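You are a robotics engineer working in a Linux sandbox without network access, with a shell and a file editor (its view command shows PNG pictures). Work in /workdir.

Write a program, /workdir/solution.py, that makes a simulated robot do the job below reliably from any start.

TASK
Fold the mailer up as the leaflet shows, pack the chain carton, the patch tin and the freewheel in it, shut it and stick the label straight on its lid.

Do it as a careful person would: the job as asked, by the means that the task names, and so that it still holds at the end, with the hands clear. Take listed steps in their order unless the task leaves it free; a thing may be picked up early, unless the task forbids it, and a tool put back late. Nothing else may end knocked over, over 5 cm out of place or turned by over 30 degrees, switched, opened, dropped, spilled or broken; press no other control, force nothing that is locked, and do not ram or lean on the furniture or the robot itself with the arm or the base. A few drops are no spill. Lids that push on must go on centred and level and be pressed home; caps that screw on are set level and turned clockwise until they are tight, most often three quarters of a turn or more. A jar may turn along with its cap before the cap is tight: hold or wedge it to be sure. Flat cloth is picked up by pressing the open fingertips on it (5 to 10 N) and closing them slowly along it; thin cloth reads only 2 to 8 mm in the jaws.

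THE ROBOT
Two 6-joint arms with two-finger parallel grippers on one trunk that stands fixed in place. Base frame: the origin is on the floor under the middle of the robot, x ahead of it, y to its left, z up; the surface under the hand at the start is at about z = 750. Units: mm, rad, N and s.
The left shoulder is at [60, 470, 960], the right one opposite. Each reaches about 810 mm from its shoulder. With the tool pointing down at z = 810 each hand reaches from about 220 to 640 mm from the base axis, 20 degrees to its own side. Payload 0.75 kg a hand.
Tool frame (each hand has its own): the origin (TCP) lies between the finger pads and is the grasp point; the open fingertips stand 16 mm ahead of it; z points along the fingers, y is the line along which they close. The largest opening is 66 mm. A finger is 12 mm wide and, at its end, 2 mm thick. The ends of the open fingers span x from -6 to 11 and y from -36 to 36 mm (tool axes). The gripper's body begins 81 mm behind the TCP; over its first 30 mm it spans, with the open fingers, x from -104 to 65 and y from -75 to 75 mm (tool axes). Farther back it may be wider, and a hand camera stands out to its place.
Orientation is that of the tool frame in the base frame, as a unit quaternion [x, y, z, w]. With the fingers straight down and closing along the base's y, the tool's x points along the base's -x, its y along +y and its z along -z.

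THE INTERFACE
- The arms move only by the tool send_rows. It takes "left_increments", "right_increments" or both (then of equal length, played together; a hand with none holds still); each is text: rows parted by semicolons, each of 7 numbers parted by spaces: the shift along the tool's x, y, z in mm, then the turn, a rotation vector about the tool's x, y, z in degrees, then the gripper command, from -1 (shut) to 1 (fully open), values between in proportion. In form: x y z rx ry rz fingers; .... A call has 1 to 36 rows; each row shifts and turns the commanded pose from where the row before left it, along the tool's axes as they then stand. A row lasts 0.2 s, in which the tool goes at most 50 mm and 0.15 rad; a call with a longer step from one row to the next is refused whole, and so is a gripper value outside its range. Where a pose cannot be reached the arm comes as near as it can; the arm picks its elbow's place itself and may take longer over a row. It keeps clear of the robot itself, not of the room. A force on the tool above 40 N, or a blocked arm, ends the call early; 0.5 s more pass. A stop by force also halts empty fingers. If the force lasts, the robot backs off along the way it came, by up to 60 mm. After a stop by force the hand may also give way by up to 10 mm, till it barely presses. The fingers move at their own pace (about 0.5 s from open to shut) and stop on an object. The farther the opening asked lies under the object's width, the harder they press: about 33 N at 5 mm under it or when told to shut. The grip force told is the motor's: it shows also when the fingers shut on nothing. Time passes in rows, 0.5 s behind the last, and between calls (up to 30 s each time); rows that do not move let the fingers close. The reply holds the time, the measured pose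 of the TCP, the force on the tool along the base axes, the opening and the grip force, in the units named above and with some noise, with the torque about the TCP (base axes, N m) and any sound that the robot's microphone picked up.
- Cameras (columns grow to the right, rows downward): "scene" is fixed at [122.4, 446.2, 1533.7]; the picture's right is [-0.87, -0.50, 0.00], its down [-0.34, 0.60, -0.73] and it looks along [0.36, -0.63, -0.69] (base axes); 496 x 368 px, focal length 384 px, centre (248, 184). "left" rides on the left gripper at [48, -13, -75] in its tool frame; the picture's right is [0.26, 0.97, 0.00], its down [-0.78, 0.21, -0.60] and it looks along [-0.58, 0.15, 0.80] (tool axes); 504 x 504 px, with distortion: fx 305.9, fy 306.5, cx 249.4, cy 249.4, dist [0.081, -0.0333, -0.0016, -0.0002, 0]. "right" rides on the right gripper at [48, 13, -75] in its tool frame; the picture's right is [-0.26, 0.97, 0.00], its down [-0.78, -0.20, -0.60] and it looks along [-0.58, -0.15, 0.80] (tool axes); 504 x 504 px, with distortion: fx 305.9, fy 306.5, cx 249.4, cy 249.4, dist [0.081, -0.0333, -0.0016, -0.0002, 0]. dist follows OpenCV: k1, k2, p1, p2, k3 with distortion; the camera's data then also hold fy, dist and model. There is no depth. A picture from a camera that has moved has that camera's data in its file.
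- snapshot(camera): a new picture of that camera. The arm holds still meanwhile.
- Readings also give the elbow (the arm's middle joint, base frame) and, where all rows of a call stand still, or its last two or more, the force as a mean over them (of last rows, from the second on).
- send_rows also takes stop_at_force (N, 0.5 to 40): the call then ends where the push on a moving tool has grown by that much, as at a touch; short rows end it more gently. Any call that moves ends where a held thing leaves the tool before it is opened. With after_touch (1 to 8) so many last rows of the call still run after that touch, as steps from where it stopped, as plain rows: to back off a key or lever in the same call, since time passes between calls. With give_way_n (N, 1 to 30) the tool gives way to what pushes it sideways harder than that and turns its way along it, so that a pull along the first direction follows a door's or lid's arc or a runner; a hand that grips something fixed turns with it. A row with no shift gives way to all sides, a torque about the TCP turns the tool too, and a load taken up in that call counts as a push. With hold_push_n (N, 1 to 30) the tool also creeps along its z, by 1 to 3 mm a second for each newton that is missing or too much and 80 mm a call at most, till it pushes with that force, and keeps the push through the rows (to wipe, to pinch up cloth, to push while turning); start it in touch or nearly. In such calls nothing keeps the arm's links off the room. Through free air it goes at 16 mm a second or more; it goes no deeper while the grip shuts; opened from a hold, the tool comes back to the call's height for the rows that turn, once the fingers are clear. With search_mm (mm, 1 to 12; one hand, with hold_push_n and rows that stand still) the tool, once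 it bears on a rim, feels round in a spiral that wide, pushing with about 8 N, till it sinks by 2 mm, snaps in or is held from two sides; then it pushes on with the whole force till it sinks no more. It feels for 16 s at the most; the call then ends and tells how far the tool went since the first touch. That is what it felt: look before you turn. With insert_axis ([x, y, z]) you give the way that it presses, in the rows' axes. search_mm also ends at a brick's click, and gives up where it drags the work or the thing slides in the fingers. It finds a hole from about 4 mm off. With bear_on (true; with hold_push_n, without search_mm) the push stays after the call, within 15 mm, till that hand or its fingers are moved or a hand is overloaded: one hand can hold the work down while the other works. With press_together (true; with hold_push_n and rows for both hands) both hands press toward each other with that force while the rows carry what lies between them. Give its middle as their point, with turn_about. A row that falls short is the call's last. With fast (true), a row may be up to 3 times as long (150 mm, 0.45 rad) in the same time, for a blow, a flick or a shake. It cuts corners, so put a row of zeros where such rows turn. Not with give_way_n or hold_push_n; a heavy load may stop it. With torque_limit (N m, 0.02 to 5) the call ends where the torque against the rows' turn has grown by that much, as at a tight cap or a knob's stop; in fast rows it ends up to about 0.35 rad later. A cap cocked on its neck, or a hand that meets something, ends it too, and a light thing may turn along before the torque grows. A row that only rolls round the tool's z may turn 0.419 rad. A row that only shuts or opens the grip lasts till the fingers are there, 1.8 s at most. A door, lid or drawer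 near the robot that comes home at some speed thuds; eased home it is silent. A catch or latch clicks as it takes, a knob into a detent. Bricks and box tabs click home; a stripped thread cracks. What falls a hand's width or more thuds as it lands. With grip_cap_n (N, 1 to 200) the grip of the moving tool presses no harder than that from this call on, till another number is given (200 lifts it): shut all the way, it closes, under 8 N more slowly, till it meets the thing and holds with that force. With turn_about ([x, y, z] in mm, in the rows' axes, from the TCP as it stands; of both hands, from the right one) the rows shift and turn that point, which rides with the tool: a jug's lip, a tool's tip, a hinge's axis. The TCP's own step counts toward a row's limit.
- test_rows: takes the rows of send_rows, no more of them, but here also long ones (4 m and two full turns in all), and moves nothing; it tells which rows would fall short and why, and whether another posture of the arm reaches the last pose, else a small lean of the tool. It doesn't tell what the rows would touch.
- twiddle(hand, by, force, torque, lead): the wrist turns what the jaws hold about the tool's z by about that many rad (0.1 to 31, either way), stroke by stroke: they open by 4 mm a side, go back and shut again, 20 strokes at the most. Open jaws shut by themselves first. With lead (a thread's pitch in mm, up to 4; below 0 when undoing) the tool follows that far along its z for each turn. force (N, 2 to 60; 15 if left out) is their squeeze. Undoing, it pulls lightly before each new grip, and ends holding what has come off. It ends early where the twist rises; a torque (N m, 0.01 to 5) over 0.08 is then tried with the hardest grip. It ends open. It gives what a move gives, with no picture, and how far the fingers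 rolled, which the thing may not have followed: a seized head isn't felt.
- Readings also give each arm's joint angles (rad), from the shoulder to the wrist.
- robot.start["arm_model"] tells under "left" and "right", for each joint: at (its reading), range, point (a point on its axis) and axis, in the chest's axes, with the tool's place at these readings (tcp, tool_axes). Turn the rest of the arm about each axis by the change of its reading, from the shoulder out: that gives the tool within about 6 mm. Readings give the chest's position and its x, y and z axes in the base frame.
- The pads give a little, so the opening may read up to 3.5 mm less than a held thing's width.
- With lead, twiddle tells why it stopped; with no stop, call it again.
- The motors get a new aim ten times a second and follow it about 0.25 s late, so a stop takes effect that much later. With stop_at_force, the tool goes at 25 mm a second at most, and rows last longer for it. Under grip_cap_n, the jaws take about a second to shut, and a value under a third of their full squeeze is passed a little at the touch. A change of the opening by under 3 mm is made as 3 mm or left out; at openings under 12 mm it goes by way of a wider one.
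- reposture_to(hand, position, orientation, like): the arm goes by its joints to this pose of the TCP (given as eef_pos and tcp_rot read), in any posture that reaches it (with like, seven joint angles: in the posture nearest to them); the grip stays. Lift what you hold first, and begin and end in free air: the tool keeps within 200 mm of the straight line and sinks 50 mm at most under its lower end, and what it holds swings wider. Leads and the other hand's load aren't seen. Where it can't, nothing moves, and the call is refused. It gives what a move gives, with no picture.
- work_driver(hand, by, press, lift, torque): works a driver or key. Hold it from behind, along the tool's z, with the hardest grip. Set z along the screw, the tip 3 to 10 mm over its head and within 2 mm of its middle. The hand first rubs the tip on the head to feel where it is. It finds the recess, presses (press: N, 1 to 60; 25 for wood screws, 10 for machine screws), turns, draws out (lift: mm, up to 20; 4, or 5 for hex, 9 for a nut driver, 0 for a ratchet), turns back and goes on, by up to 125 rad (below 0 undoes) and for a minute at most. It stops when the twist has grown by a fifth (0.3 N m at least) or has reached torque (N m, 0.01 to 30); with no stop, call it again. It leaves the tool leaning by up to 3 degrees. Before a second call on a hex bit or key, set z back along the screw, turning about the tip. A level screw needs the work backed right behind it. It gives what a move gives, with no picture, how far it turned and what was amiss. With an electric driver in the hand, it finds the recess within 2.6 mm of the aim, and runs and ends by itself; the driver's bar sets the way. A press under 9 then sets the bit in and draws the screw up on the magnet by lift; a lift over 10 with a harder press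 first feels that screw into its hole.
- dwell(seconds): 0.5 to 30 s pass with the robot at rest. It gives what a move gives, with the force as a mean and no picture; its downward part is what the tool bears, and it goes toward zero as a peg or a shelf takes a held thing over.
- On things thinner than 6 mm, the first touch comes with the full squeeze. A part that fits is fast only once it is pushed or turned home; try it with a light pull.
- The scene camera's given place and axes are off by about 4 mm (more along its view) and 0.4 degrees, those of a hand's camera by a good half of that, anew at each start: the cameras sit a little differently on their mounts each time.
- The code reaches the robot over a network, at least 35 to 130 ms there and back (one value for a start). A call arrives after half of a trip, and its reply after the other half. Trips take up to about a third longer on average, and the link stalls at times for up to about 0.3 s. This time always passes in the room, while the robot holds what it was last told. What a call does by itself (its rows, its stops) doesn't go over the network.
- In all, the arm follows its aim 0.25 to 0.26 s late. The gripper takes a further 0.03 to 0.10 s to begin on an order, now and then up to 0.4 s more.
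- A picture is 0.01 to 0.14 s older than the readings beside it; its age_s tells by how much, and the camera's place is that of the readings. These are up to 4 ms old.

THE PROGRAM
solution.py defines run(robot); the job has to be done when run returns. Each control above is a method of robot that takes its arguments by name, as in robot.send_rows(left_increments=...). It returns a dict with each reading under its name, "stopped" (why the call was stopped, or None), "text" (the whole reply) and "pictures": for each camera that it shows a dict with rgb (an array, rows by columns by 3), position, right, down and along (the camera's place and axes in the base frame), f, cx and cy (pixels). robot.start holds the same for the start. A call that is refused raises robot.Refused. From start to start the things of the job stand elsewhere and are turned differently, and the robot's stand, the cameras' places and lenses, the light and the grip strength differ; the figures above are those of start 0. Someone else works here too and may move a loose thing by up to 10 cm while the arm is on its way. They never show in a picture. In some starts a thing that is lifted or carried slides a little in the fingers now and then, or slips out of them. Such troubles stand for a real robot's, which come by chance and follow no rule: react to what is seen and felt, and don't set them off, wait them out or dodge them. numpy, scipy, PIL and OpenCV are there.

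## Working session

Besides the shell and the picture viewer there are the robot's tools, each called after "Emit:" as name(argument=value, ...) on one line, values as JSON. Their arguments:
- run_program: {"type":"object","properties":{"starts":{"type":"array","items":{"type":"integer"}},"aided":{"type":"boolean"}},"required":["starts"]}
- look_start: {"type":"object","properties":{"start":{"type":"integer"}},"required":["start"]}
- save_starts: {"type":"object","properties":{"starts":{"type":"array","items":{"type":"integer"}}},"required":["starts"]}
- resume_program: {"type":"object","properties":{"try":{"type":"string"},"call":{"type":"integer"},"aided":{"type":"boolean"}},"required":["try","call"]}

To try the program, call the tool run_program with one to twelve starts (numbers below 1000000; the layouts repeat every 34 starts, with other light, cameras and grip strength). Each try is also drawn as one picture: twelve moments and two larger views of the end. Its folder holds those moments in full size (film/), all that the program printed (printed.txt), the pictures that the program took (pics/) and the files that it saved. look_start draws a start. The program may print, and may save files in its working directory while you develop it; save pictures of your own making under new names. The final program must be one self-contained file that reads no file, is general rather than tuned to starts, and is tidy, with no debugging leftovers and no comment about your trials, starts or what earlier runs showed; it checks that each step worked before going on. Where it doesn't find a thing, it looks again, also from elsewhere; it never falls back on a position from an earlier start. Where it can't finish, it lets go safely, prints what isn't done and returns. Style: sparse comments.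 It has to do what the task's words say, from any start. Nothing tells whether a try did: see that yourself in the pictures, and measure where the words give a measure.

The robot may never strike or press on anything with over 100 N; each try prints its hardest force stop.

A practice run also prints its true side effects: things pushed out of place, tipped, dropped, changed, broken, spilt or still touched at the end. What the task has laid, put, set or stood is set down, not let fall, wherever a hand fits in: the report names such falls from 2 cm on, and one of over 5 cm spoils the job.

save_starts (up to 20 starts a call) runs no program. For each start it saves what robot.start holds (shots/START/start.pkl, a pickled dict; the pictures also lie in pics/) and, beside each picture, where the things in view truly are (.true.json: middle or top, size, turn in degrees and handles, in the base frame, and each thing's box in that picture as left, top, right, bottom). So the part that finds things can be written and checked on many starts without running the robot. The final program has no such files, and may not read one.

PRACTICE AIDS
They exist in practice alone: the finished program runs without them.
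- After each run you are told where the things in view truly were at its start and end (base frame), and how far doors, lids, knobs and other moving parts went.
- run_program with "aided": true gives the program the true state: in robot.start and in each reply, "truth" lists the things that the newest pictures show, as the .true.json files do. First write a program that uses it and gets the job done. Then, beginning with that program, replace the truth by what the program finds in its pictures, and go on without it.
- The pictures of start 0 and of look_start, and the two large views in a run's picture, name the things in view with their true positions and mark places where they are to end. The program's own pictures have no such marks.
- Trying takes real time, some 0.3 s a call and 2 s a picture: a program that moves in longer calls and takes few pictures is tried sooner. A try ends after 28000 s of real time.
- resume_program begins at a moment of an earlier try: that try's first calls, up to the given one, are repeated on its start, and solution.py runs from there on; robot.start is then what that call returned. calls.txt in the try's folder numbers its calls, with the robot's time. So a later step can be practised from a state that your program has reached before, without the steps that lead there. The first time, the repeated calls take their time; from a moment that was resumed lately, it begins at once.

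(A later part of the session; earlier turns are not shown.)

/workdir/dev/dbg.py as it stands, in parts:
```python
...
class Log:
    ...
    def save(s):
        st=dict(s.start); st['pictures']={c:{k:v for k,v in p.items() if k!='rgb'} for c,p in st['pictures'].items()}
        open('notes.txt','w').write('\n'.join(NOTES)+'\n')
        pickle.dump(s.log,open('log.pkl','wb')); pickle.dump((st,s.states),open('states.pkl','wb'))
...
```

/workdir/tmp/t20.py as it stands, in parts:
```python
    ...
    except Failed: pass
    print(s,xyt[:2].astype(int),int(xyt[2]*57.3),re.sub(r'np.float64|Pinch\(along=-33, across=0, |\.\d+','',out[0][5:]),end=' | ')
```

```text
truly, at the start (base frame, mm): mailer middle [394.0, -172.0, 751.0], turned -108.0 degrees; chain carton middle [502.0, 275.0, 759.0], turned 35.0 degrees; mailer inside top [398.0, -173.0, 753.0], turned -108.0 degrees; patch tin middle [572.0, 72.0, 758.0], turned -176.0 degrees; freewheel middle [360.0, 173.0, 758.0], turned -152.0 degrees; label middle [541.0, -463.0, 825.0], turned -59.0 degrees; mailer front wall middle [310.0, -145.0, 751.0], turned to 0.0 degrees (shut 90.0, open 0.0); mailer back wall middle [478.0, -199.0, 751.0], turned to -0.0 degrees (shut 90.0, open 0.0); mailer right outer wall middle [356.0, -291.0, 751.0], turned to -0.0 degrees (shut 90.0, open 0.0); mailer right front ear middle [276.0, -255.0, 751.0], turned to -0.0 degrees (shut 90.0, open 0.0); mailer right back ear middle [441.0, -308.0, 751.0], turned to 0.0 degrees (shut 90.0, open 0.0); mailer right wall top middle [345.0, -324.0, 751.0], turned to 0.0 degrees (shut 90.0, open 0.0); mailer left outer wall middle [432.0, -53.0, 751.0], turned to -0.0 degrees (shut 90.0, open 0.0); mailer left front ear middle [347.0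, -36.0, 751.0], turned to -0.0 degrees (shut 90.0, open 0.0); mailer left inner wall middle [453.0, 13.0, 751.0], turned to 0.0 degrees (shut 90.0, open 0.0); mailer left back ear middle [512.0, -89.0, 751.0], turned to 0.0 degrees (shut 90.0, open 0.0)
truly, at the end (base frame, mm): label middle [385.0, -43.0, 814.0], turned -89.0 degrees; mailer right wall top middle [384.0, -115.0, 815.0], turned to 83.2 degrees (shut 90.0, open 0.0); mailer right outer wall middle [384.0, -118.0, 783.0], turned to 89.6 degrees (shut 90.0, open 0.0); mailer right inner wall middle [384.0, -111.0, 784.0], turned to 96.1 degrees (shut 90.0, open 0.0); mailer right lid wing middle [385.0, -107.0, 789.0], turned to 89.0 degrees (shut 90.0, open 0.0); mailer left wall top middle [382.0, 66.0, 815.0], turned to 81.0 degrees (shut 90.0, open 0.0); mailer left outer wall middle [382.0, 69.0, 783.0], turned to 89.6 degrees (shut 90.0, open 0.0); mailer left inner wall middle [382.0, 62.0, 785.0], turned to 98.3 degrees (shut 90.0, open 0.0); mailer lid middle [383.0, -24.0, 812.0], turned to 91.5 degrees (shut 90.0, open 0.0); mailer front wall middle [326.0, -25.0, 783.0], turned to 89.4 degrees (shut 90.0, open 0.0); mailer tuck flap middle [329.0, -25.0, 782.0], turned to 88.1 degrees (shut 90.0, open 0.0); mailer back wall middle [439.0, -24.0, 783.0], turned to 90.9 degrees (shut 90.0, open 0.0); label feeder middle [575.0, -444.0, 787.0], turned -60.0 degrees
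truly, parts that move: mailer front wall turns from 90 (shut) to 0 (open) degrees: 0 at the start, -0.1 to 151.4 on the way, 89.4 at the end; mailer back wall turns from 90 (shut) to 0 (open) degrees: -0 at the start, -0.1 to 91.2 on the way, 90.9 at the end; mailer right outer wall turns from 90 (shut) to 0 (open) degrees: -0 at the start, -0.1 to 91 on the way, 89.6 at the end; mailer right front ear turns from 90 (shut) to 0 (open) degrees: -0 at the start, -46.3 to 154.4 on the way, 89.5 at the end; mailer right back ear turns from 90 (shut) to 0 (open) degrees: 0 at the start, -0.1 to 172 on the way, 89.5 at the end; mailer right wall top turns from 90 (shut) to 0 (open) degrees: 0 at the start, -1.1 to 98.9 on the way, 83.2 at the end; mailer left outer wall turns from 90 (shut) to 0 (open) degrees: -0 at the start, -0 to 90.5 on the way, 89.6 at the end; mailer left front ear turns from 90 (shut) to 0 (open) degrees: -0 at the start, -47.7 to 153.4 on the way, 89.5 at the end
Trying again: the patch tin has slipped out.
The mailer is folded, packed, shut and labelled.

start 351: the program ran to its end; ended at 1394 s after 510 calls; force stops 0; side effects: none; picture: runs/166_start351/film.png
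truly, at the start (base frame, mm): mailer middle [331.0, -121.0, 751.0], turned -123.0 degrees; chain carton middle [504.0, 131.0, 759.0], turned 36.0 degrees; mailer inside top [334.0, -123.0, 753.0], turned -123.0 degrees; patch tin middle [378.0, 319.0, 758.0], turned -6.0 degrees; freewheel middle [378.0, 174.0, 758.0], turned -16.0 degrees; label middle [430.0, -452.0, 825.0], turned -61.0 degrees; mailer left front ear middle [321.0, 22.0, 751.0], turned to -0.0 degrees (shut 90.0, open 0.0); mailer right outer wall middle [263.0, -226.0, 751.0], turned to -0.0 degrees (shut 90.0, open 0.0); mailer back wall middle [405.0, -169.0, 751.0], turned to -0.0 degrees (shut 90.0, open 0.0); mailer front wall middle [257.0, -73.0, 751.0], turned to 0.0 degrees (shut 90.0, open 0.0); mailer right back ear middle [341.0, -265.0, 751.0], turned to 0.0 degrees (shut 90.0, open 0.0); mailer left inner wall middle [436.0, 42.0, 751.0], turned to 0.0 degrees (shut 90.0, open 0.0); mailer left wall top middle [418.0, 13.0, 751.0], turned to 0.0 degrees (shut 90.0, open 0.0); mailer right wall top middle [244.0, -255.0, 751.0], turned to 0.0 degrees (shut 90.0, open 0.0); mailer right front ear middle [196.0, -170.0, 751.0], turned to -0.0 degrees (shut 90.0, open 0.0); mailer left outer wall middle [399.0, -16.0, 751.0], turned to -0.0 degrees (shut 90.0, open 0.0)
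truly, at the end (base frame, mm): mailer middle [388.0, -31.0, 751.0], turned -90.0 degrees; label middle [388.0, -52.0, 814.0], turned -89.0 degrees; mailer right wall top middle [387.0, -121.0, 815.0], turned to 84.7 degrees (shut 90.0, open 0.0); mailer right outer wall middle [387.0, -125.0, 783.0], turned to 89.6 degrees (shut 90.0, open 0.0); mailer right lid wing middle [388.0, -114.0, 789.0], turned to 89.0 degrees (shut 90.0, open 0.0); mailer right inner wall middle [387.0, -118.0, 784.0], turned to 94.6 degrees (shut 90.0, open 0.0); mailer left wall top middle [388.0, 59.0, 814.0], turned to 91.0 degrees (shut 90.0, open 0.0); label feeder middle [465.0, -432.0, 787.0], turned -61.0 degrees; mailer left outer wall middle [388.0, 62.0, 783.0], turned to 89.6 degrees (shut 90.0, open 0.0); mailer left inner wall middle [388.0, 55.0, 783.0], turned to 88.4 degrees (shut 90.0, open 0.0); mailer left lid wing middle [389.0, 49.0, 789.0], turned to 93.3 degrees (shut 90.0, open 0.0); mailer lid middle [388.0, -31.0, 812.0], turned to 91.5 degrees (shut 90.0, open 0.0); mailer front wall middle [331.0, -31.0, 783.0], turned to 89.4 degrees (shut 90.0, open 0.0); mailer tuck flap middle [334.0, -31.0, 782.0], turned to 88.1 degrees (shut 90.0, open 0.0); mailer back wall middle [444.0, -31.0, 783.0], turned to 90.9 degrees (shut 90.0, open 0.0); mailer leaflet middle [775.0, -126.0, 883.0], turned -89.0 degrees
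truly, parts that move: mailer left front ear turns from 90 (shut) to 0 (open) degrees: -0 at the start, -57.3 to 155.3 on the way, 89.5 at the end; mailer right outer wall turns from 90 (shut) to 0 (open) degrees: -0 at the start, -0.1 to 91 on the way, 89.6 at the end; mailer back wall turns from 90 (shut) to 0 (open) degrees: -0 at the start, -0 to 91.2 on the way, 90.9 at the end; mailer front wall turns from 90 (shut) to 0 (open) degrees: 0 at the start, -0.1 to 154.3 on the way, 89.4 at the end; mailer right back ear turns from 90 (shut) to 0 (open) degrees: 0 at the start, -0.1 to 172 on the way, 89.5 at the end; mailer left inner wall turns from 90 (shut) to 0 (open) degrees: 0 at the start, -0.1 to 110.3 on the way, 88.4 at the end; mailer left wall top turns from 90 (shut) to 0 (open) degrees: 0 at the start, -0.1 to 99.4 on the way, 91 at the end; mailer right wall top turns from 90 (shut) to 0 (open) degrees: 0 at the start, -0.8 to 98.9 on the way, 84.7 at the end
Trying again: the left outer has sprung back.
The mailer is folded, packed, shut and labelled.

start 352: the program ran to its end; ended at 1505 s after 563 calls; force stops 0; side effects: none; picture: runs/166_start352/film.png
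truly, at the start (base frame, mm): mailer middle [306.0, -210.0, 751.0], turned -58.0 degrees; chain carton middle [537.0, 195.0, 759.0], turned -149.0 degrees; patch tin middle [308.0, 220.0, 758.0], turned -173.0 degrees; freewheel middle [250.0, 81.0, 758.0], turned -179.0 degrees; label middle [311.0, -612.0, 825.0], turned -70.0 degrees; mailer left lid wing middle [399.0, -28.0, 751.0], turned to 0.0 degrees (shut 90.0, open 0.0); mailer left back ear middle [319.0, -66.0, 751.0], turned to 0.0 degrees (shut 90.0, open 0.0); mailer right outer wall middle [372.0, -316.0, 751.0], turned to -0.0 degrees (shut 90.0, open 0.0); mailer right wall top middle [390.0, -345.0, 751.0], turned to 0.0 degrees (shut 90.0, open 0.0); mailer right back ear middle [440.0, -262.0, 751.0], turned to 0.0 degrees (shut 90.0, open 0.0); mailer right inner wall middle [408.0, -375.0, 751.0], turned to 0.0 degrees (shut 90.0, open 0.0); mailer right front ear middle [293.0, -353.0, 751.0], turned to -0.0 degrees (shut 90.0, open 0.0); mailer left wall top middle [222.0, -74.0, 751.0], turned to 0.0 degrees (shut 90.0, open 0.0); mailer left inner wall middle [204.0, -45.0, 751.0], turned to 0.0 degrees (shut 90.0, open 0.0); mailer left outer wall middle [240.0, -103.0, 751.0], turned to -0.0 degrees (shut 90.0, open 0.0); mailer back wall middle [381.0, -163.0, 751.0], turned to -0.0 degrees (shut 90.0, open 0.0)
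truly, at the end (base frame, mm): mailer middle [284.0, -251.0, 808.0], turned 73.0 degrees; mailer inside top [285.0, -251.0, 812.0], turned 73.0 degrees; label middle [398.0, -267.0, 849.0], turned 75.0 degrees; mailer back wall middle [314.0, -260.0, 865.0], turned to 89.7 degrees (shut 90.0, open 0.0); mailer lid middle [393.0, -285.0, 846.0], turned to 20.2 degrees (shut 90.0, open 0.0); mailer right lid wing middle [416.0, -192.0, 828.0], turned to 55.0 degrees (shut 90.0, open 0.0); mailer right inner wall middle [340.0, -178.0, 808.0], turned to 90.6 degrees (shut 90.0, open 0.0); mailer right outer wall middle [342.0, -171.0, 808.0], turned to 89.6 degrees (shut 90.0, open 0.0); mailer tuck flap middle [443.0, -300.0, 800.0], turned to 69.8 degrees (shut 90.0, open 0.0); mailer left outer wall middle [287.0, -350.0, 808.0], turned to 89.6 degrees (shut 90.0, open 0.0); label feeder middle [349.0, -599.0, 787.0], turned -70.0 degrees; mailer leaflet middle [717.0, -211.0, 883.0], turned -91.0 degrees
truly, parts that move: mailer left lid wing turns from 90 (shut) to 0 (open) degrees: 0 at the start, -0.7 to 159.6 on the way, 95.2 at the end; mailer left back ear turns from 90 (shut) to 0 (open) degrees: 0 at the start, -0.1 to 172 on the way, 89.6 at the end; mailer right outer wall turns from 90 (shut) to 0 (open) degrees: -0 at the start, -0.1 to 91.1 on the way, 89.6 at the end; mailer right wall top turns from 90 (shut) to 0 (open) degrees: 0 at the start, 0 to 98.3 on the way, 88.7 at the end; mailer right back ear turns from 90 (shut) to 0 (open) degrees: 0 at the start, -0.1 to 172 on the way, 89.6 at the end; mailer right inner wall turns from 90 (shut) to 0 (open) degrees: 0 at the start, 0 to 105.4 on the way, 90.6 at the end; mailer right front ear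 turns from 90 (shut) to 0 (open) degrees: -0 at the start, -54.8 to 151.1 on the way, 89.5 at the end; mailer left wall top turns from 90 (shut) to 0 (open) degrees: 0 at the start, -0.1 to 98.3 on the way, 81.8 at the end
Trying again: stopped in row 6 (right hand): the arm was blocked (hand on something outside); the commanded pose is now the measured one.
Trying again: the mailer is not to be seen.
Trying again: the mailer is not to be seen.
Stopped, as the mailer is not to be seen. Not done: the mailer is not labelled.
```

View /workdir/runs/166_start352/film.png

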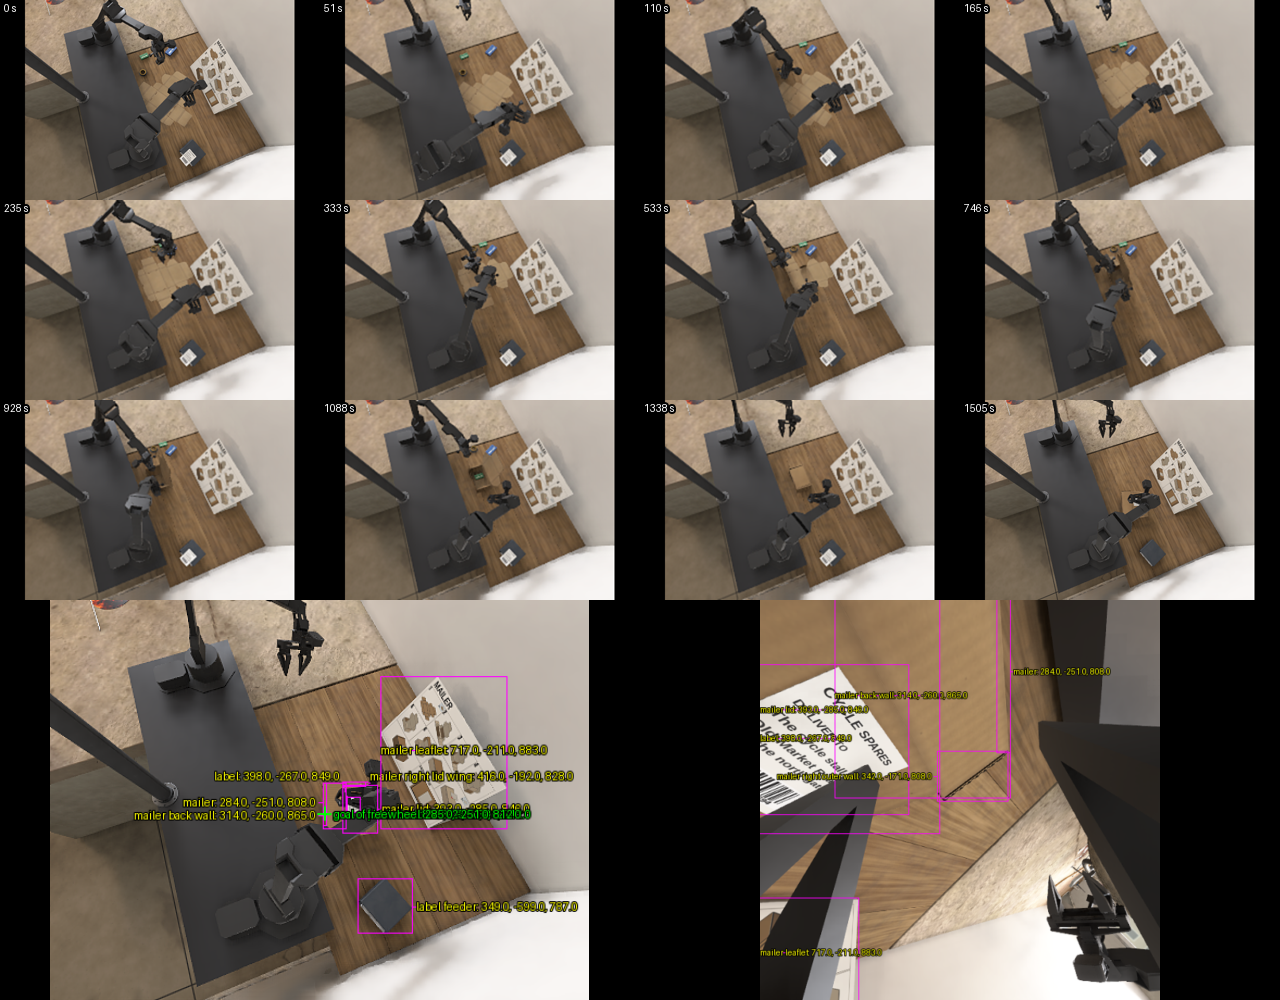

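```bash
cd /workdir && cp solution.py tmp/solution_166.py; rm -rf src_166; cp -r src src_166; cat dev/snap.py; ls runs/166_start352; awk '{printf "%s:%d%s ", $1, $2, ($4=="snapshot"?"S":"")}' runs/166_start352/calls.txt | tail -c 1500; ls runs/166_start352/pics | grep png | tail -42 | tr '\n' ' '
```

```text
# snap.py scale run:call ... : snapshots (the first at or after that call) side by side
import sys,glob,pickle,cv2,numpy as np
k=float(sys.argv[1]); ims=[]; C={}
for a in sys.argv[2:]:
    r,c=a.split(':')[:2]; r=glob.glob('/workdir/runs/'+r)[0]
    if r not in C: C[r]=pickle.load(open(r+'/log.pkl','rb'))
    n,_,kw,rep=next(x for x in C[r] if x[0]>=int(c) and x[1]=='snapshot'); im=rep['pictures'][kw['camera']]['rgb'][...,::-1]
    im=np.pad(im,((0,504-im.shape[0]),(0,504-im.shape[1]),(0,0))); im=(255*(im/255.)**.75).astype(np.uint8); ims.append(im); print(n,kw['camera'],end='; ')
c=min(len(ims),3 if len(ims)!=4 else 2)
while len(ims)%c: ims.append(ims[0]*0)
im=np.vstack([np.hstack(ims[i:i+c]) for i in range(0,len(ims),c)])
cv2.imwrite('/workdir/tmp/m.png',cv2.resize(im,None,fx=k,fy=k,interpolation=cv2.INTER_CUBIC if k>1 else cv2.INTER_AREA))
calls.txt
film
film.png
pics
printed.txt
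solution.py
01:1120 402:1121 403:1122 404:1123 405:1124 406:1127 407:1129 408:1134 409:1134S 410:1135S 411:1139 412:1141 413:1143 414:1145 415:1148 416:1155 417:1155S 418:1160 419:1160S 420:1162 421:1162S 422:1168 423:1168S 424:1170 425:1170S 426:1173 427:1174 428:1177 429:1179 430:1179S 431:1183 432:1185 433:1186 434:1187 435:1188 436:1189 437:1190 438:1191 439:1193 440:1196 441:1198 442:1199S 443:1199S 444:1206 445:1207 446:1210 447:1213 448:1215 449:1215S 450:1219 451:1225 452:1228 453:1240 454:1242 455:1244 456:1245 457:1248 458:1249S 459:1253 460:1255 461:1257 462:1259 463:1261 464:1262 465:1266 466:1266S 467:1269 468:1276 469:1280 470:1282 471:1283 472:1286 473:1286S 474:1289 475:1292 476:1296 477:1297 478:1299 479:1300 480:1303 481:1305 482:1307 483:1309 484:1311 485:1313 486:1316 487:1317 488:1323 489:1325 490:1329 491:1329S 492:1329S 493:1333 494:1335 495:1337 496:1344 497:1345 498:1352 499:1353 500:1355 501:1357 502:1360 503:1362 504:1368 505:1370 506:1370S 507:1370S 508:1372 509:1379 510:1379S 511:1383 512:1383S 513:1385 514:1389 515:1393 516:1395 517:1395S 518:1403 519:1407 520:1412 521:1412S 522:1414 523:1416 524:1418 525:1421 526:1427 527:1429 528:1433 529:1435 530:1436 531:1439 532:1441 533:1448 534:1449 535:1449S 536:1449S 537:1452 538:1452S 539:1452S 540:1454 541:1462 542:1465 543:1466 544:1468 545:1468S 546:1468S 547:1471 548:1471S 549:1471S 550:1473 551:1481 552:1483 553:1485 554:1487 555:1487S 556:1487S 557:1490 558:1490S 559:1490S 560:1492 561:1500 562:1502 563:1504 418_left.png 420_left.png 425_right.png 439_right.png 440_left.png 442_left.png 444_left.png 449_right.png 462_right.png 463_left.png 471_left.png 473_left.png 475_left.png 477_left.png 479_left.png 484_right.png 496_right.png 497_left.png 504_left.png 513_left.png 521_right.png 529_right.png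 547_right.png 548_left.png 563_right.png 564_left.png 567_right.png 569_right.png 574_left.png 579_left.png 593_right.png 594_left.png 596_right.png 597_left.png 603_right.png 604_left.png 606_right.png 607_left.png 614_right.png 615_left.png 617_right.png 618_left.png 
```

```bash
cd /workdir && python - <<'E'
from PIL import Image
n=('569_right','574_left','579_left','593_right','594_left','597_left')
im=Image.new('RGB',(1512,1008))
for i,x in enumerate(n): im.paste(Image.open('/workdir/runs/166_start352/pics/%s.png'%x).convert('RGB'),(i%3*504,i//3*504))
im.resize((1260,840)).save('/workdir/tmp/m.png')
E
sed -n 505,537p runs/166_start352/calls.txt | tr '\n' ';'
```

```text
505 1370.0 s send_rows;506 1370.2 s snapshot;507 1370.2 s snapshot;508 1372.9 s send_rows;509 1379.3 s send_rows;510 1379.4 s snapshot;511 1383.7 s send_rows;512 1383.8 s snapshot;513 1385.9 s send_rows;514 1389.2 s send_rows;515 1393.8 s send_rows;516 1395.5 s send_rows;517 1395.5 s snapshot;518 1403.7 s send_rows;519 1407.3 s send_rows;520 1412.7 s send_rows;521 1412.8 s snapshot;522 1414.8 s send_rows;523 1416.2 s send_rows;524 1418.0 s send_rows;525 1421.0 s send_rows;526 1427.0 s send_rows;527 1429.0 s send_rows;528 1433.5 s send_rows;529 1435.1 s send_rows;530 1436.9 s send_rows;531 1439.1 s send_rows;532 1441.5 s send_rows;533 1448.1 s send_rows;534 1449.7 s send_rows;535 1449.8 s snapshot;536 1449.8 s snapshot;537 1452.4 s send_rows;
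```

View /workdir/tmp/m.png

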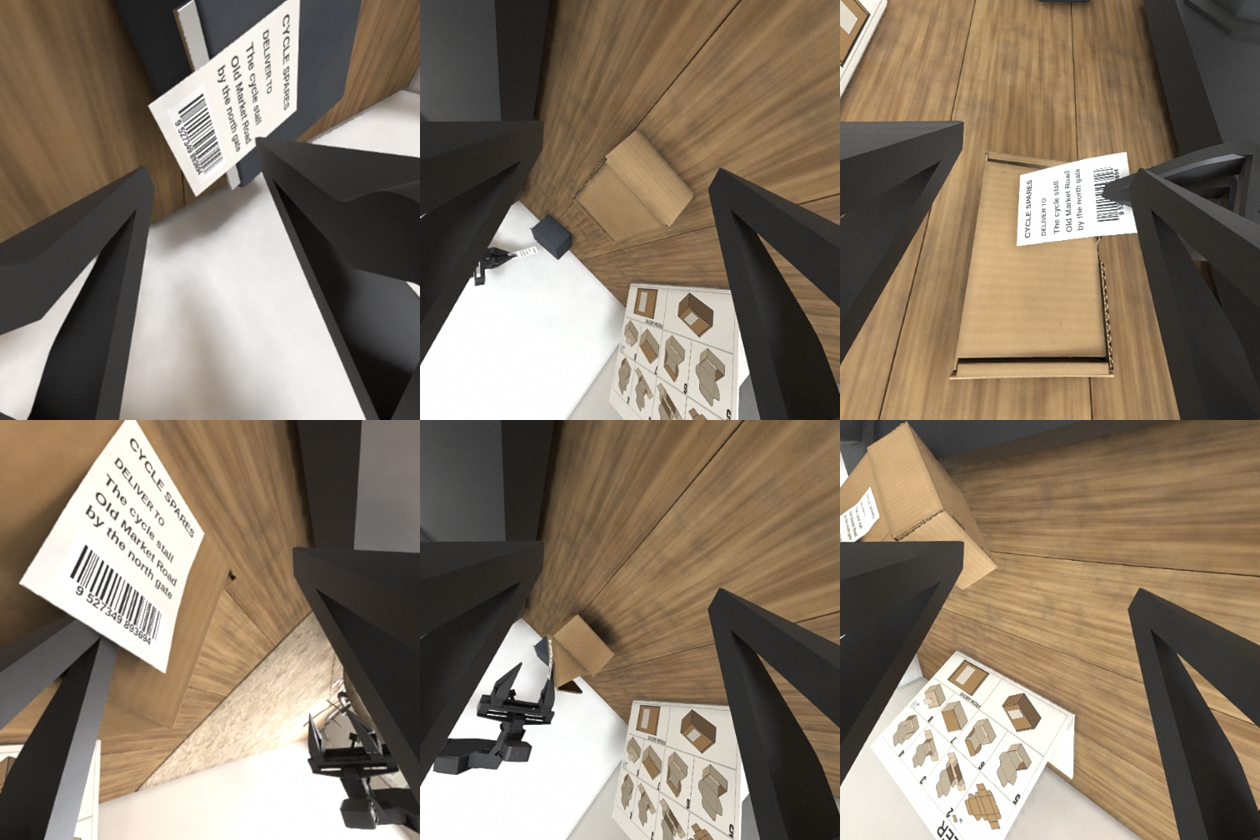

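```bash
cd /workdir && grep -h "Pinch" runs/161_*/printed.txt | cut -c1-160 | sed 's/np.float64//g; s/\([0-9]\.[0-9]\)[0-9]*/\1/g'; awk '{printf "%s:%d%s ", $1, $2, ($4=="snapshot"?"S":"")}' runs/166_start342/calls.txt | tail -c 1000; ls runs/166_start342/pics | grep png | tail -34 | tr '\n' ' '; sed -n 275,470p src/f_fold.py
```

```text
!! Pinch(along=(-25.4), across=(-3.8), slant=(1.9))
!! Pinch(along=(-26.9), across=(-0.2), slant=(-9.0))
!! Pinch(along=(-29.3), across=(-1.3), slant=(-4.1e-17))
!! Pinch(along=(-30.0), across=(-2.2), slant=(-20.0))
!! Pinch(along=(-27.8), across=(2.7), slant=(-10.9))
!! Pinch(along=(-31.5), across=(-3.5), slant=(-9.0))
!! Pinch(along=(-30.6), across=(2.8), slant=(-10.9))
05:620 206:622 207:625 208:634 209:636 210:638 211:642 212:650 213:652 214:654 215:657 216:662 217:663 218:664S 219:664S 220:668 221:668S 222:668S 223:670 224:705 225:710 226:711 227:712S 228:715 229:715S 230:717 231:721 232:723 233:730 234:736 235:738 236:743 237:745 238:747 239:748 240:751 241:753 242:759 243:761 244:761S 245:761S 246:764 247:764S 248:764S 249:766 250:781 251:783 252:785 253:786 254:786S 255:787S 256:791 257:791S 258:791S 259:793 260:827 261:832 262:834 263:834S 264:837 265:837S 266:839 267:843 268:846 269:852 270:858 271:860 272:865 273:867 274:869 275:870 276:873 277:876 278:882 279:883 280:883S 281:883S 282:887 283:887S 284:887S 285:889 286:902 287:905 288:906 289:908 290:908S 291:908S 292:912 293:912S 294:912S 295:914 296:949 297:954 298:956 299:956S 300:959 301:959S 302:961 303:965 304:968 305:974 306:980 307:982 308:988 309:989 310:991 311:993 312:995 313:997 314:1003 315:1005 316:1005S 317:1005S 318:1008 319:1008S 320:1009S 321:1011 322:1024 323:1026 324:1028 226_right.png 227_left.png 244_right.png 245_left.png 262_right.png 263_left.png 265_right.png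 266_left.png 272_right.png 274_right.png 290_right.png 291_left.png 293_right.png 294_left.png 301_right.png 302_left.png 304_right.png 305_left.png 311_right.png 313_right.png 329_right.png 330_left.png 332_right.png 333_left.png 339_right.png 340_left.png 342_right.png 343_left.png 349_right.png 351_right.png 367_right.png 368_left.png 370_right.png 371_left.png         """Press the back wall on to its stop, just past upright. A light grip lets the ear turn between the fingers."""
        self.do(-1, [PAUSE, PAUSE, (*self.back_upright, None, -20 * EZ)], 4, rest=3, cap=16)
        self.do(-1, [PAUSE], cap=200)
        self.note('stop')

    def ease_back(self, angle):
        """Let the back wall off its stop. An arm that sags has to be sent higher."""
        arm = self.arms['left']
        seated = arm.pose
        p, R = self.about_back(seated, -angle)
        for lift in (0, 3, 6, 9):
            self.do(-1, [(p + lift * EZ, R, None, -8 * EZ)], rest=2)
            self.note('eased')
            if arm.pose[0][2] - seated[0][2] > angle / 5:
                break
        self.folds['back'] = 92 - angle

    def lift_side(self, s):
        """Kink a side so that its edge stays off the table, get a finger under it between its tabs, and swing it up."""
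        def tip(angle, r, out, back=0):
            v = np.interp(r, (100, 119), (-15, -4))
            return self.finger(s, 93.3 + r * cosd(angle), v, r * sind(angle), self.tool(s, out, back, 0), 58)

        outer, top, inner = (HAND[s] + ' ' + name for name in ('outer', 'top', 'inner'))
        if self.rolled[-s]:
            self.steady_by_side(-s)
        else:
            self.hold(-s, 66, 23, (31, 7, -82))
        self.reach(s, tip(5, 139, 8.5), 80 + 2 * self.folds[outer])
        if self.folds[outer] + self.folds[inner] < 9:
            self.pry(s, 224.3, -4, 66, 44, 0, 0)
            self.do(s, [(*tip(17, 136, 10), 0 * EZ)], 7, cap=200)
        self.do(s, [tip(6, 138, 24), tip(1.2, 134, 30)], 7)
        self.note('side')
        swing = (1.2, 125, 30), (4, 122, 30), (11, 121, 30), (25, 121, 32), (45, 121, 32), (60, 119, 32)
        self.do(s, [tip(*x) for x in swing], 5)
        self.note('swung')
        # A fingertip that slid down the raised card would drag it along, so the card is let down first
        under = (45, 121, 34), (29, 121, 42), (19, 100, 44), (12, 76, 44), (11, 58, 44), (25, 57, 40, -4)
        self.do(s, [tip(*x) for x in under], 7)
        self.note('under')
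        way = [tip(*x) for x in ((40, 57, 32, -8), (60, 58, 30, -12), (80, 58, 22, -21), (99, 58, 16, -24))]
        self.do(s, way, 5)
        self.note('side')
        self.wait(4)
        self.do(s, way[-2:-4:-1] + [tip(48, 85, 32, -5), tip(42, 145, 34), (self.at(s, 195, -20, 150), None, 66)], 12)
        self.folds.update({outer: 48, top: 3, inner: 5})
        views = self.check(outer, 22, *[s] if self.rolled[-s] else [s, -s])
        flat = {**self.folds, outer: 0, top: 0, inner: 0}
        if self.advantage(views, flat) > 0:
            self.folds = flat
            raise Failed('the side still lies flat')

    def inner_finger(self, s, tips):
        return [self.finger(s, u, -2, z, self.tool(s, out, -12, 180), w, -1) for u, z, out, w in tips]

    def upright_side(self, s):
        tips = (218, 50), (193, 70), (166, 93), (138, 106), (112, 104), (99, 90)
        way = self.inner_finger(s, [(u, z, 10, 56) for u, z in tips])
        self.reach(s, way[0], 150)
        self.do(s, way[1:], 7)
        self.note('upright')

    def push_side(self, s, *steps):
        """Steps of the inner fingertip: (u, z, push inwards, push downwards)."""
        poses = self.inner_finger(s, [(u, z, 12, 56) for u, z, _, _ in steps])
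        self.do(s, [(*pose, self.towards(s, -step[2], 0, -step[3])) for pose, step in zip(poses, steps)], 3)
        self.note('curl')

    def curl_side(self, s):
        """Bend the wall's top over by a level push. Dragged downwards, the weaker crease beyond would give instead."""
        self.do(s, self.inner_finger(s, [(109, 90, 12, 56), (107, 85, 12, 56)]), 4, rest=1)
        self.push_side(s, (92, 84, 7, 0), (86, 83, 10, 0), (81, 80, 10, 1), (77, 74, 7, 4))

    def finish_curl(self, s):
        """A finger that lags is stuck on the unbent wall, and goes again a little further in."""
        arm = self.arms[HAND[s]]
        inside, beside = self.inner_finger(s, [(68, 52, 10, 56), (90, 74, 12, 56)])
        for _ in range(3):
            self.push_side(s, (72, 67, 7, 5), (69, 59, 5, 6))
            if arm.pose[0][2] - arm.aim[0][2] < 8:
                self.do(s, [(*inside, self.towards(s, -2, 0, -4))], 4, rest=1)
                self.note('inside')
                if np.linalg.norm(arm.pose[0] - arm.aim[0]) < 10:
                    return
            self.do(s, [(*beside, 0 * EZ)], 5)
            self.box = Place(*self.at(s, -3, 0, 0)[:2], self.box.xyt[2])
            self.curl_side(s)
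        raise Failed('the top of the side does not bend')

    def regain_side(self, s):
        """A rolled wall that was let go springs half open: push it upright and bring the inner finger down on it."""
        tips = ((150, 44, 22, 64), (134, 40, 22, 62), (120, 46, 22, 54), (106, 51, 22, 48), (94, 52, 20, 42),
                (94, 52, 8, 40), (95, 42, 4, 40))
        way = [self.finger(s, u, -2, z, self.tool(s, out, -12, 170), w) for u, z, out, w in tips]
        self.reach(s, way[0], 150)
        self.do(s, way[1:], 4)
        self.note('regained')

    def roll_side(self, s):
        way = self.inner_finger(s, [(63, 40, 6, 54), (62, 28, 3, 50), (66, 18, 0, 40)])
        self.do(s, [(*way[0], 0 * EZ)], 4)
        self.wait(6)
        self.note('curl')
        self.do(s, way[1:], 6)
        squeeze = (84, 17, 30), (85, 18, 22), (87, 19, 14)
        self.do(s, [(self.at(s, u, -4, z), None, w) for u, z, w in squeeze], 1.2, rest=2)
        self.squeezed[s] = True
        for name, angle in ('outer', 90), ('top', 72), ('inner', 108), ('front ear', 90), ('back ear', 90):
            self.folds[HAND[s] + ' ' + name] = angle
        self.note('squeezed')

    def pinch_foot(self, s, z):
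        """The inner wall's tabs slide along the floor only while the fingers don't bear down on it."""
        arm = self.arms[HAND[s]]
        slack = max(arm.width - 12, 0)
        self.do(s, [(self.at(s, 88 - slack / 2, -4, z + 6), None, 24 + slack, 0 * EZ), PAUSE,
                    (self.at(s, 88 - slack / 2, -4, z),), (self.at(s, 88, -4, z), None, 0)], rest=5, cap=200)
        self.note('low')
        for lift in (3, 6, 9):
            if arm.width > 12:
                self.do(s, [(self.at(s, 88, -4, z + lift),)], rest=2)
                self.note('low')

    def click_tabs(self, s):
        """Pinch the rolled wall's foot over the slots, stroke it down with a light grip, and press it home."""
        for grip in (15, 20, 12, 17):
            self.pinch_foot(s, 14)
            self.pinch_foot(s, 10)
            if not self.pinches(s):
                return self.do(s, [jaws(50), PAUSE, (self.at(s, 80, -4, 100),)], 12)
            self.do(s, [jaws(15), PAUSE, (self.at(s, 88, -4, 36),)], rest=1)
            self.do(s, [jaws(0)], rest=7, cap=grip)
            with suppress(Failed):
                self.do(s, [(self.at(s, 88, -4, 18), None, None, -20 * EZ)], 2, rest=1)
            self.note('push')
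            if self.locked(s):
                break
        self.do(s, [EASE, jaws(24), PAUSE, (self.at(s, 89, -4, 80),), jaws(0), PAUSE, PAUSE], 12, cap=200)
        self.do(s, [(self.at(s, 88, -4, 68),)], 4)
        with suppress(Failed):
            self.do(s, [pushing(-31 * EZ)], rest=3)
        self.note('push')
        self.do(s, [EASE, (self.at(s, 89, -4, 80),), jaws(24), PAUSE], 12)

    def lock_side(self, s):
        for _ in range(3):
            if self.squeezed[s]:
                self.regain_side(s)
            self.roll_side(s)
            self.click_tabs(s)
            if self.locked(s):
                return
        raise Failed('the tabs do not click')

    def locked(self, s):
        """Two clicks tell that both tabs of a side are home."""
        if self.clicks > 1:
            self.rolled[s] = True
            h = HAND[s]
            self.folds.update({'front': 90, 'back': 90, h + ' outer': 90, h + ' top': 86, h + ' inner': 94})
        return self.rolled[s]

    def hold_side(self, s, height=150, push=8):
        self.reach(s, (self.at(s, 90, -30, 80), self.tool(s, 0, -15, 180), 30), height)
        self.do(s, [(self.at(s, 90, -20, 38),), jaws(0), PAUSE, PAUSE, PAUSE, pushing(-push * EZ)], 12)
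        self.check_pinch(s)

    def steady_by_side(self, s):
        if self.arms[HAND[s]].opening:
            self.hold_side(s)
            self.sense(-s)

    def free_side(self, s):
        self.do(s, [EASE, jaws(30), PAUSE, (self.at(s, 90, -32, 85),)], 12)

    def roll_right_side(self):
        """The back wall has to be held up till the rolled side locks its ear."""
        if self.locked(1):
            return
        held = self.folds['back'] < 50
        if held:
            self.hold(1, 45, 4, (15, -15, 177))
        self.raise_back()
        self.ease_back(5)
        if held:
            self.do(1, [EASE, (self.at(1, 52, 3, 50),), (self.at(1, 100, -16, 135),)], 15)
        before = self.box
        self.check('back', 65, 1, also=['right outer'])
        # The pinched ear keeps the mailer from sliding sideways
        self.box = Place(*before(before.local(self.box.origin) * EY)[:2], self.box.xyt[2])
        if self.squeezed[1]:
            self.press_back()
            self.ease_back(2)
        else:
            self.upright_side(1)
```

```bash
cd /workdir && python -c "
from PIL import Image
Image.open('runs/166_start342/film.png').crop((0,400,1280,1000)).save('tmp/m.png')"
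```

```text
(no output)
```

View /workdir/tmp/m.png

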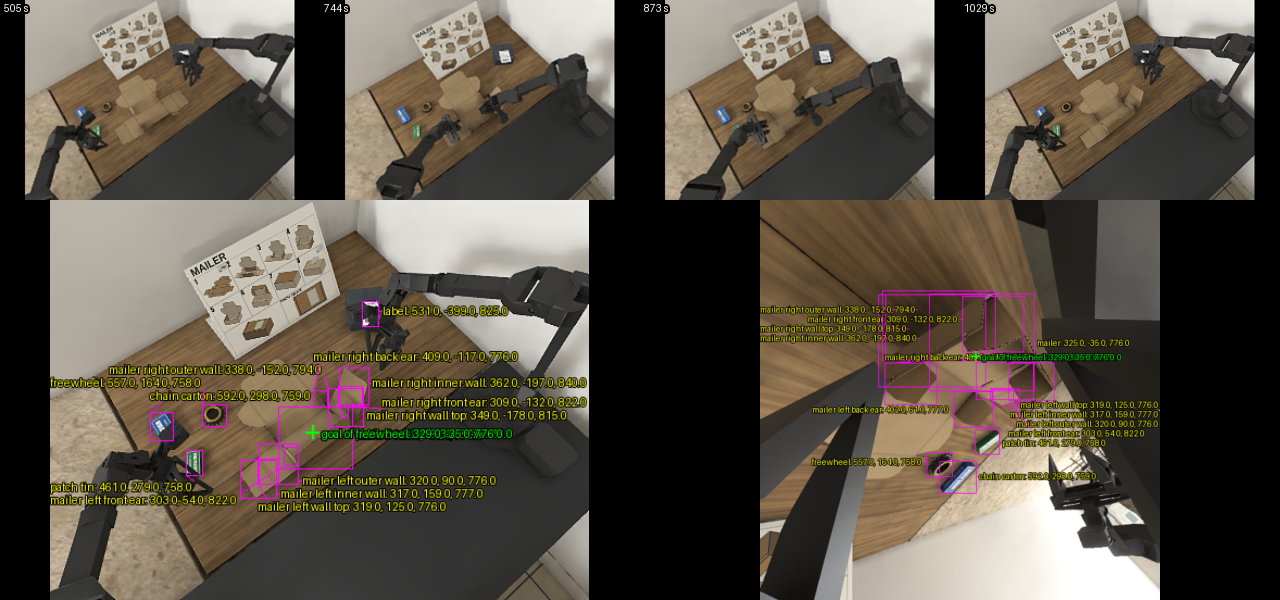

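```bash
cd /workdir && sed -n 1,112p src/f_fold.py; sed -n 235,274p src/f_fold.py; sed -n 470,508p src/f_fold.py
```

```text
HAND = {-1: 'left', 1: 'right'}
FRONT, BACK = -1, 1
# Joint angles from which the hand cameras look at the table
PARK = .35, 0, 1.7, 0, 1.45, .35
STAND_BY, SECOND_VIEW = (.28, .24, 1.89, .67, 1.34, -1.15), (.59, -.12, 1.96, .72, 1.21, 0)
FIRST_VIEWS = {
    'left': ((.79, .12, 1.96, .93, 1.02, .01), (.78, .78, .78, .32, 1.78, -.96),
             (1.14, .32, 1.78, -1.17, .69, -.86), (1.14, .51, 1.28, .17, 1.23, 1.03)),
    'right': ((.03, -.11, 2.16, .83, 1.47, .01), (1.17, .47, 1.31, -.73, 1.7, -.91),
              (1.18, .59, .99, 0, 1.37, 1.77), (.05, 0, 2.17, 1.24, .71, 1.88))}
CLOSE_VIEWS = ((.15, .33, 2.05, 1.28, .89, 2.06), (.81, .79, .95, .11, 1.36, 2.78), (1.43, .33, 1.72, -.66, .69, 2.82),
               (1.42, .43, 1.68, -.86, 1.61, -.43), (.55, .63, 1.69, 1.15, 1.1, -.43))


class Folder(Bot):
    """Strokes on the mailer. Side s is 1 for the right and -1 for the left; u counts outwards on that side."""

    def __init__(self, robot):
        super().__init__(robot)
        self.box, self.folds, self.back_upright = None, dict.fromkeys(PANELS, 0.0), None
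        self.squeezed, self.rolled = {1: False, -1: False}, {1: False, -1: False}

    def at(self, s, u, v, z):
        return self.box((s * u, v, z))

    def towards(self, s, u, v, z):
        return self.box.R @ vec(s * u, v, z)

    def tool(self, s, out, back, roll):
        """Fingers down and closing along u, rolled about the vertical, the wrist leaning outwards and backwards."""
        return self.box.R @ expm(np.radians(vec(-back, s * out, 0))) @ rot(EZ, s * roll) @ frame(-EZ, -EX)

    def finger(self, s, u, v, z, R, opening, which=1):
        """The hand's pose that puts the tip of its outer (1) or inner (-1) finger at a point."""
        across = R[:, 1] * np.sign(R[:, 1] @ self.towards(s, which, 0, 0))
        return self.at(s, u, v, z) - across * opening / 2, R, opening

    def do(self, s, way, speed=5, rest=0, cap=None):
        self.move(speed, rest=rest, options=cap and {'grip_cap_n': cap}, **{HAND[s]: way})

    def reach(self, s, pose, height, avoid=None):
        self.hop(height, avoid, **{HAND[s]: pose})

    def stand_by(self, *sides, height=150):
        self.hop(height, **{HAND[s]: (*self.arms[HAND[s]].true(vec(*STAND_BY))[:2], 66) for s in sides})

    def sense(self, *sides, height=150, loose=(), doubt=False, guesses=()):
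        """Look where the mailer is and how far its loose parts stand up. The unexpected gets a look from elsewhere."""
        loose = [*loose] + [name for name, is_loose in (
            ('back', self.folds['back'] and not self.rolled[1]), ('lid', self.folds['back']),
            ('flap', self.folds['back'] and self.folds['lid'] < 80)) if is_loose]
        self.stand_by(*sides, height=height)
        views = [self.look(HAND[s]) for s in sides]
        place, folds, score = fit = track(views, self.box, self.folds, loose, 12)
        if doubt or score < .14 or any(abs(folds[name] - self.folds[name]) > 12 for name in loose):
            self.swing(**{HAND[s]: [SECOND_VIEW] for s in sides})
            views += [self.look(HAND[s]) for s in sides]
            self.swing(**{HAND[s]: [STAND_BY] for s in sides})
            place, folds, score = fit = track(views, self.box, self.folds, loose, 12)
        fits = [fit, track(views, self.box, self.folds, loose, 114)] if score < .14 else [fit]
        fits += [track(views, self.box, {**self.folds, **guess}, (), 60) for guess in guesses]
        place, folds, score = max(fits, key=lambda fit: fit[2])
        self.score, self.views = score, len(views)
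        if score < .09:
            raise Failed('the mailer is not to be seen')
        self.box, self.folds = place, folds
        return views

    def check(self, name, least, *sides, height=150, also=()):
        expected = self.folds
        for doubt in (False, True):
            self.folds = expected
            views = self.sense(*sides, height=height, loose=(name, *also), doubt=doubt)
            if self.folds[name] >= least:
                return views
        raise Failed('the %s has sprung back' % name)

    def advantage(self, views, folds):
        """How much better other folds fit the views than those that were found."""
        edges = [Edges(view) for view in views]
        return outline_score(edges, self.box, folds) - outline_score(edges, self.box, self.folds)

    def pinches(self, s):
        return 1.2 < self.arms[HAND[s]].width < 14

    def check_pinch(self, s):
        if not self.pinches(s):
            raise Failed('the card is not between the fingers')

    def leaning(self, s, p):
        """Fingers pointing away from the shoulder as far as it takes to reach a point on the table."""
        out = (p - self.arms[HAND[s]].points[0]) * [1, 1, 0]
        tilt = np.interp(np.linalg.norm(out), (540, 620, 700, 750), (12, 28, 47, 58))
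        return frame(unit(out) * sind(tilt) - EZ * cosd(tilt), np.cross(EZ, out))

    def from_shoulder(self, s, p):
        return np.linalg.norm(p[..., :2] - self.arms[HAND[s]].points[0, :2], axis=-1)

    def hold(self, s, u, v, lean, z=5, push=15):
        """Press the card to the table with the shut fingers."""
        p, arm = self.at(s, u, v, z), self.arms[HAND[s]]
        distance = np.linalg.norm(arm.aim[0] - p)
        if distance > 8 or not arm.push.any():
            height = 25 if distance < 90 else 150 if self.folds['right outer'] else 110
            self.reach(s, (p + 12 * EZ, self.tool(s, *lean), 0), height)
            self.do(s, [(p,), pushing(-push * EZ)], 8)

    def pry(self, s, u, v, radius, lift, roll, lean):
        """Lift an edge off the table: the outer finger closes on it with a light, steady push and rises."""
        def pose(z, out=0):
        self.do(s, [jaws(0)], rest=4)
        self.check_pinch(s)
        self.do(s, poses[1:], 8)
        self.wait(10)
        self.note('ear over')
        self.do(s, [pose(ear) for ear in (148, 133, 118, 104)] + [jaws(36)], 12, rest=1)
        self.folds[name] = 92
        self.check(name, 72, 1, -1, height=120, also=['front', HAND[-s] + ' front ear'])

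    def about_back(self, pose, angle):
        crease, Q = self.at(1, 0, 56.5, 1.3), rot(self.box.R[:, 0], angle)
        return crease + Q @ (pose[0] - crease), Q @ pose[1]

    def raise_back(self):
        """Turn the back wall up by its left ear, in several grips, as the wrist has room for 45 degrees at a time.
        The last grip keeps clear of the front ear."""
        wall = min(self.folds['back'], 85)
        for i, (ear, r, l) in enumerate(((76, 39, 39), (76, 37, 39), (88, 41, 32))[np.searchsorted((12, 22), wall):]):
            R = rot(self.towards(-1, 0, -1, 0), 90 - ear) @ self.tool(-1, 0, min(15 + wall, 60), 180)
            p, R = grip = self.about_back((self.on_ear(-1, BACK, 0, ear, R, r, l)[0], R), wall)
            p = p + self.towards(-1, -1, 0, 0) * l * sind(self.folds['left back ear'] - ear) / 2
            turn = min(47, 87 - wall)
            if not i:
                self.reach(-1, (p - 25 * R[:, 2], R, 44), 80 + wall)
            self.do(-1, [(p, R, 44, 0 * EZ), (*grip, 0)], 8, rest=4)
            self.note('pinched')
            self.check_pinch(-1)
            self.do(-1, [(*self.about_back(grip, a), 0, -3 * EZ) for a in np.linspace(0, turn, 7)[1:]], 5, rest=1)
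            self.note('turned')
            if ear < 80:
                self.wait(8)
                self.do(-1, [(*self.about_back(grip, 35), 0, 0 * EZ), jaws(44)], 8, rest=2)
                wall = self.folds['back'] = (wall + 34) / 2
                self.folds['left back ear'] = 84
                self.note('free')
        R = self.about_back(grip, min(turn, np.interp(self.box.origin[0], (315, 340), (34, 47))))[1]
        self.back_upright = self.about_back(grip, 92 - wall)[0], R
        self.press_back()

    def press_back(self):
            self.upright_side(1)
            self.press_back()
            self.curl_side(1)
            self.ease_back(3)
            self.finish_curl(1)
        self.lock_side(1)
        self.hold_side(1, 80)
        self.do(-1, [EASE, jaws(30)], rest=3)
        p, R = self.arms['left'].aim
        self.do(-1, [(p - 50 * R[:, 2],), (self.at(-1, 130, -25, 100),)], 15)
        self.sense(-1)

    def roll_left_side(self):
        if self.locked(-1):
            return
        self.steady_by_side(1)
        if not self.squeezed[-1]:
            self.upright_side(-1)
            self.curl_side(-1)
            self.finish_curl(-1)
        self.lock_side(-1)
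        self.sense(-1)

    def wait(self, seconds):
        """Hold on for a time. A jolt slackens the hands, so their push is taken up again."""
        holds = {h: [(arm.goal, arm.opening, arm.push)] * 3 for h, arm in self.arms.items()}
        for _ in range(3):
            began = self.reply['clock']
            self.update(self.robot.dwell(seconds=max(seconds, .5)))
            if not self.reply['stopped']:
                return
            seconds -= self.reply['clock'] - began - .5
            for arm in self.arms.values():
                arm.settle()
            self.play(holds)
        raise Failed('the hands cannot keep their hold')

    def note(self, tag):
        pass
```

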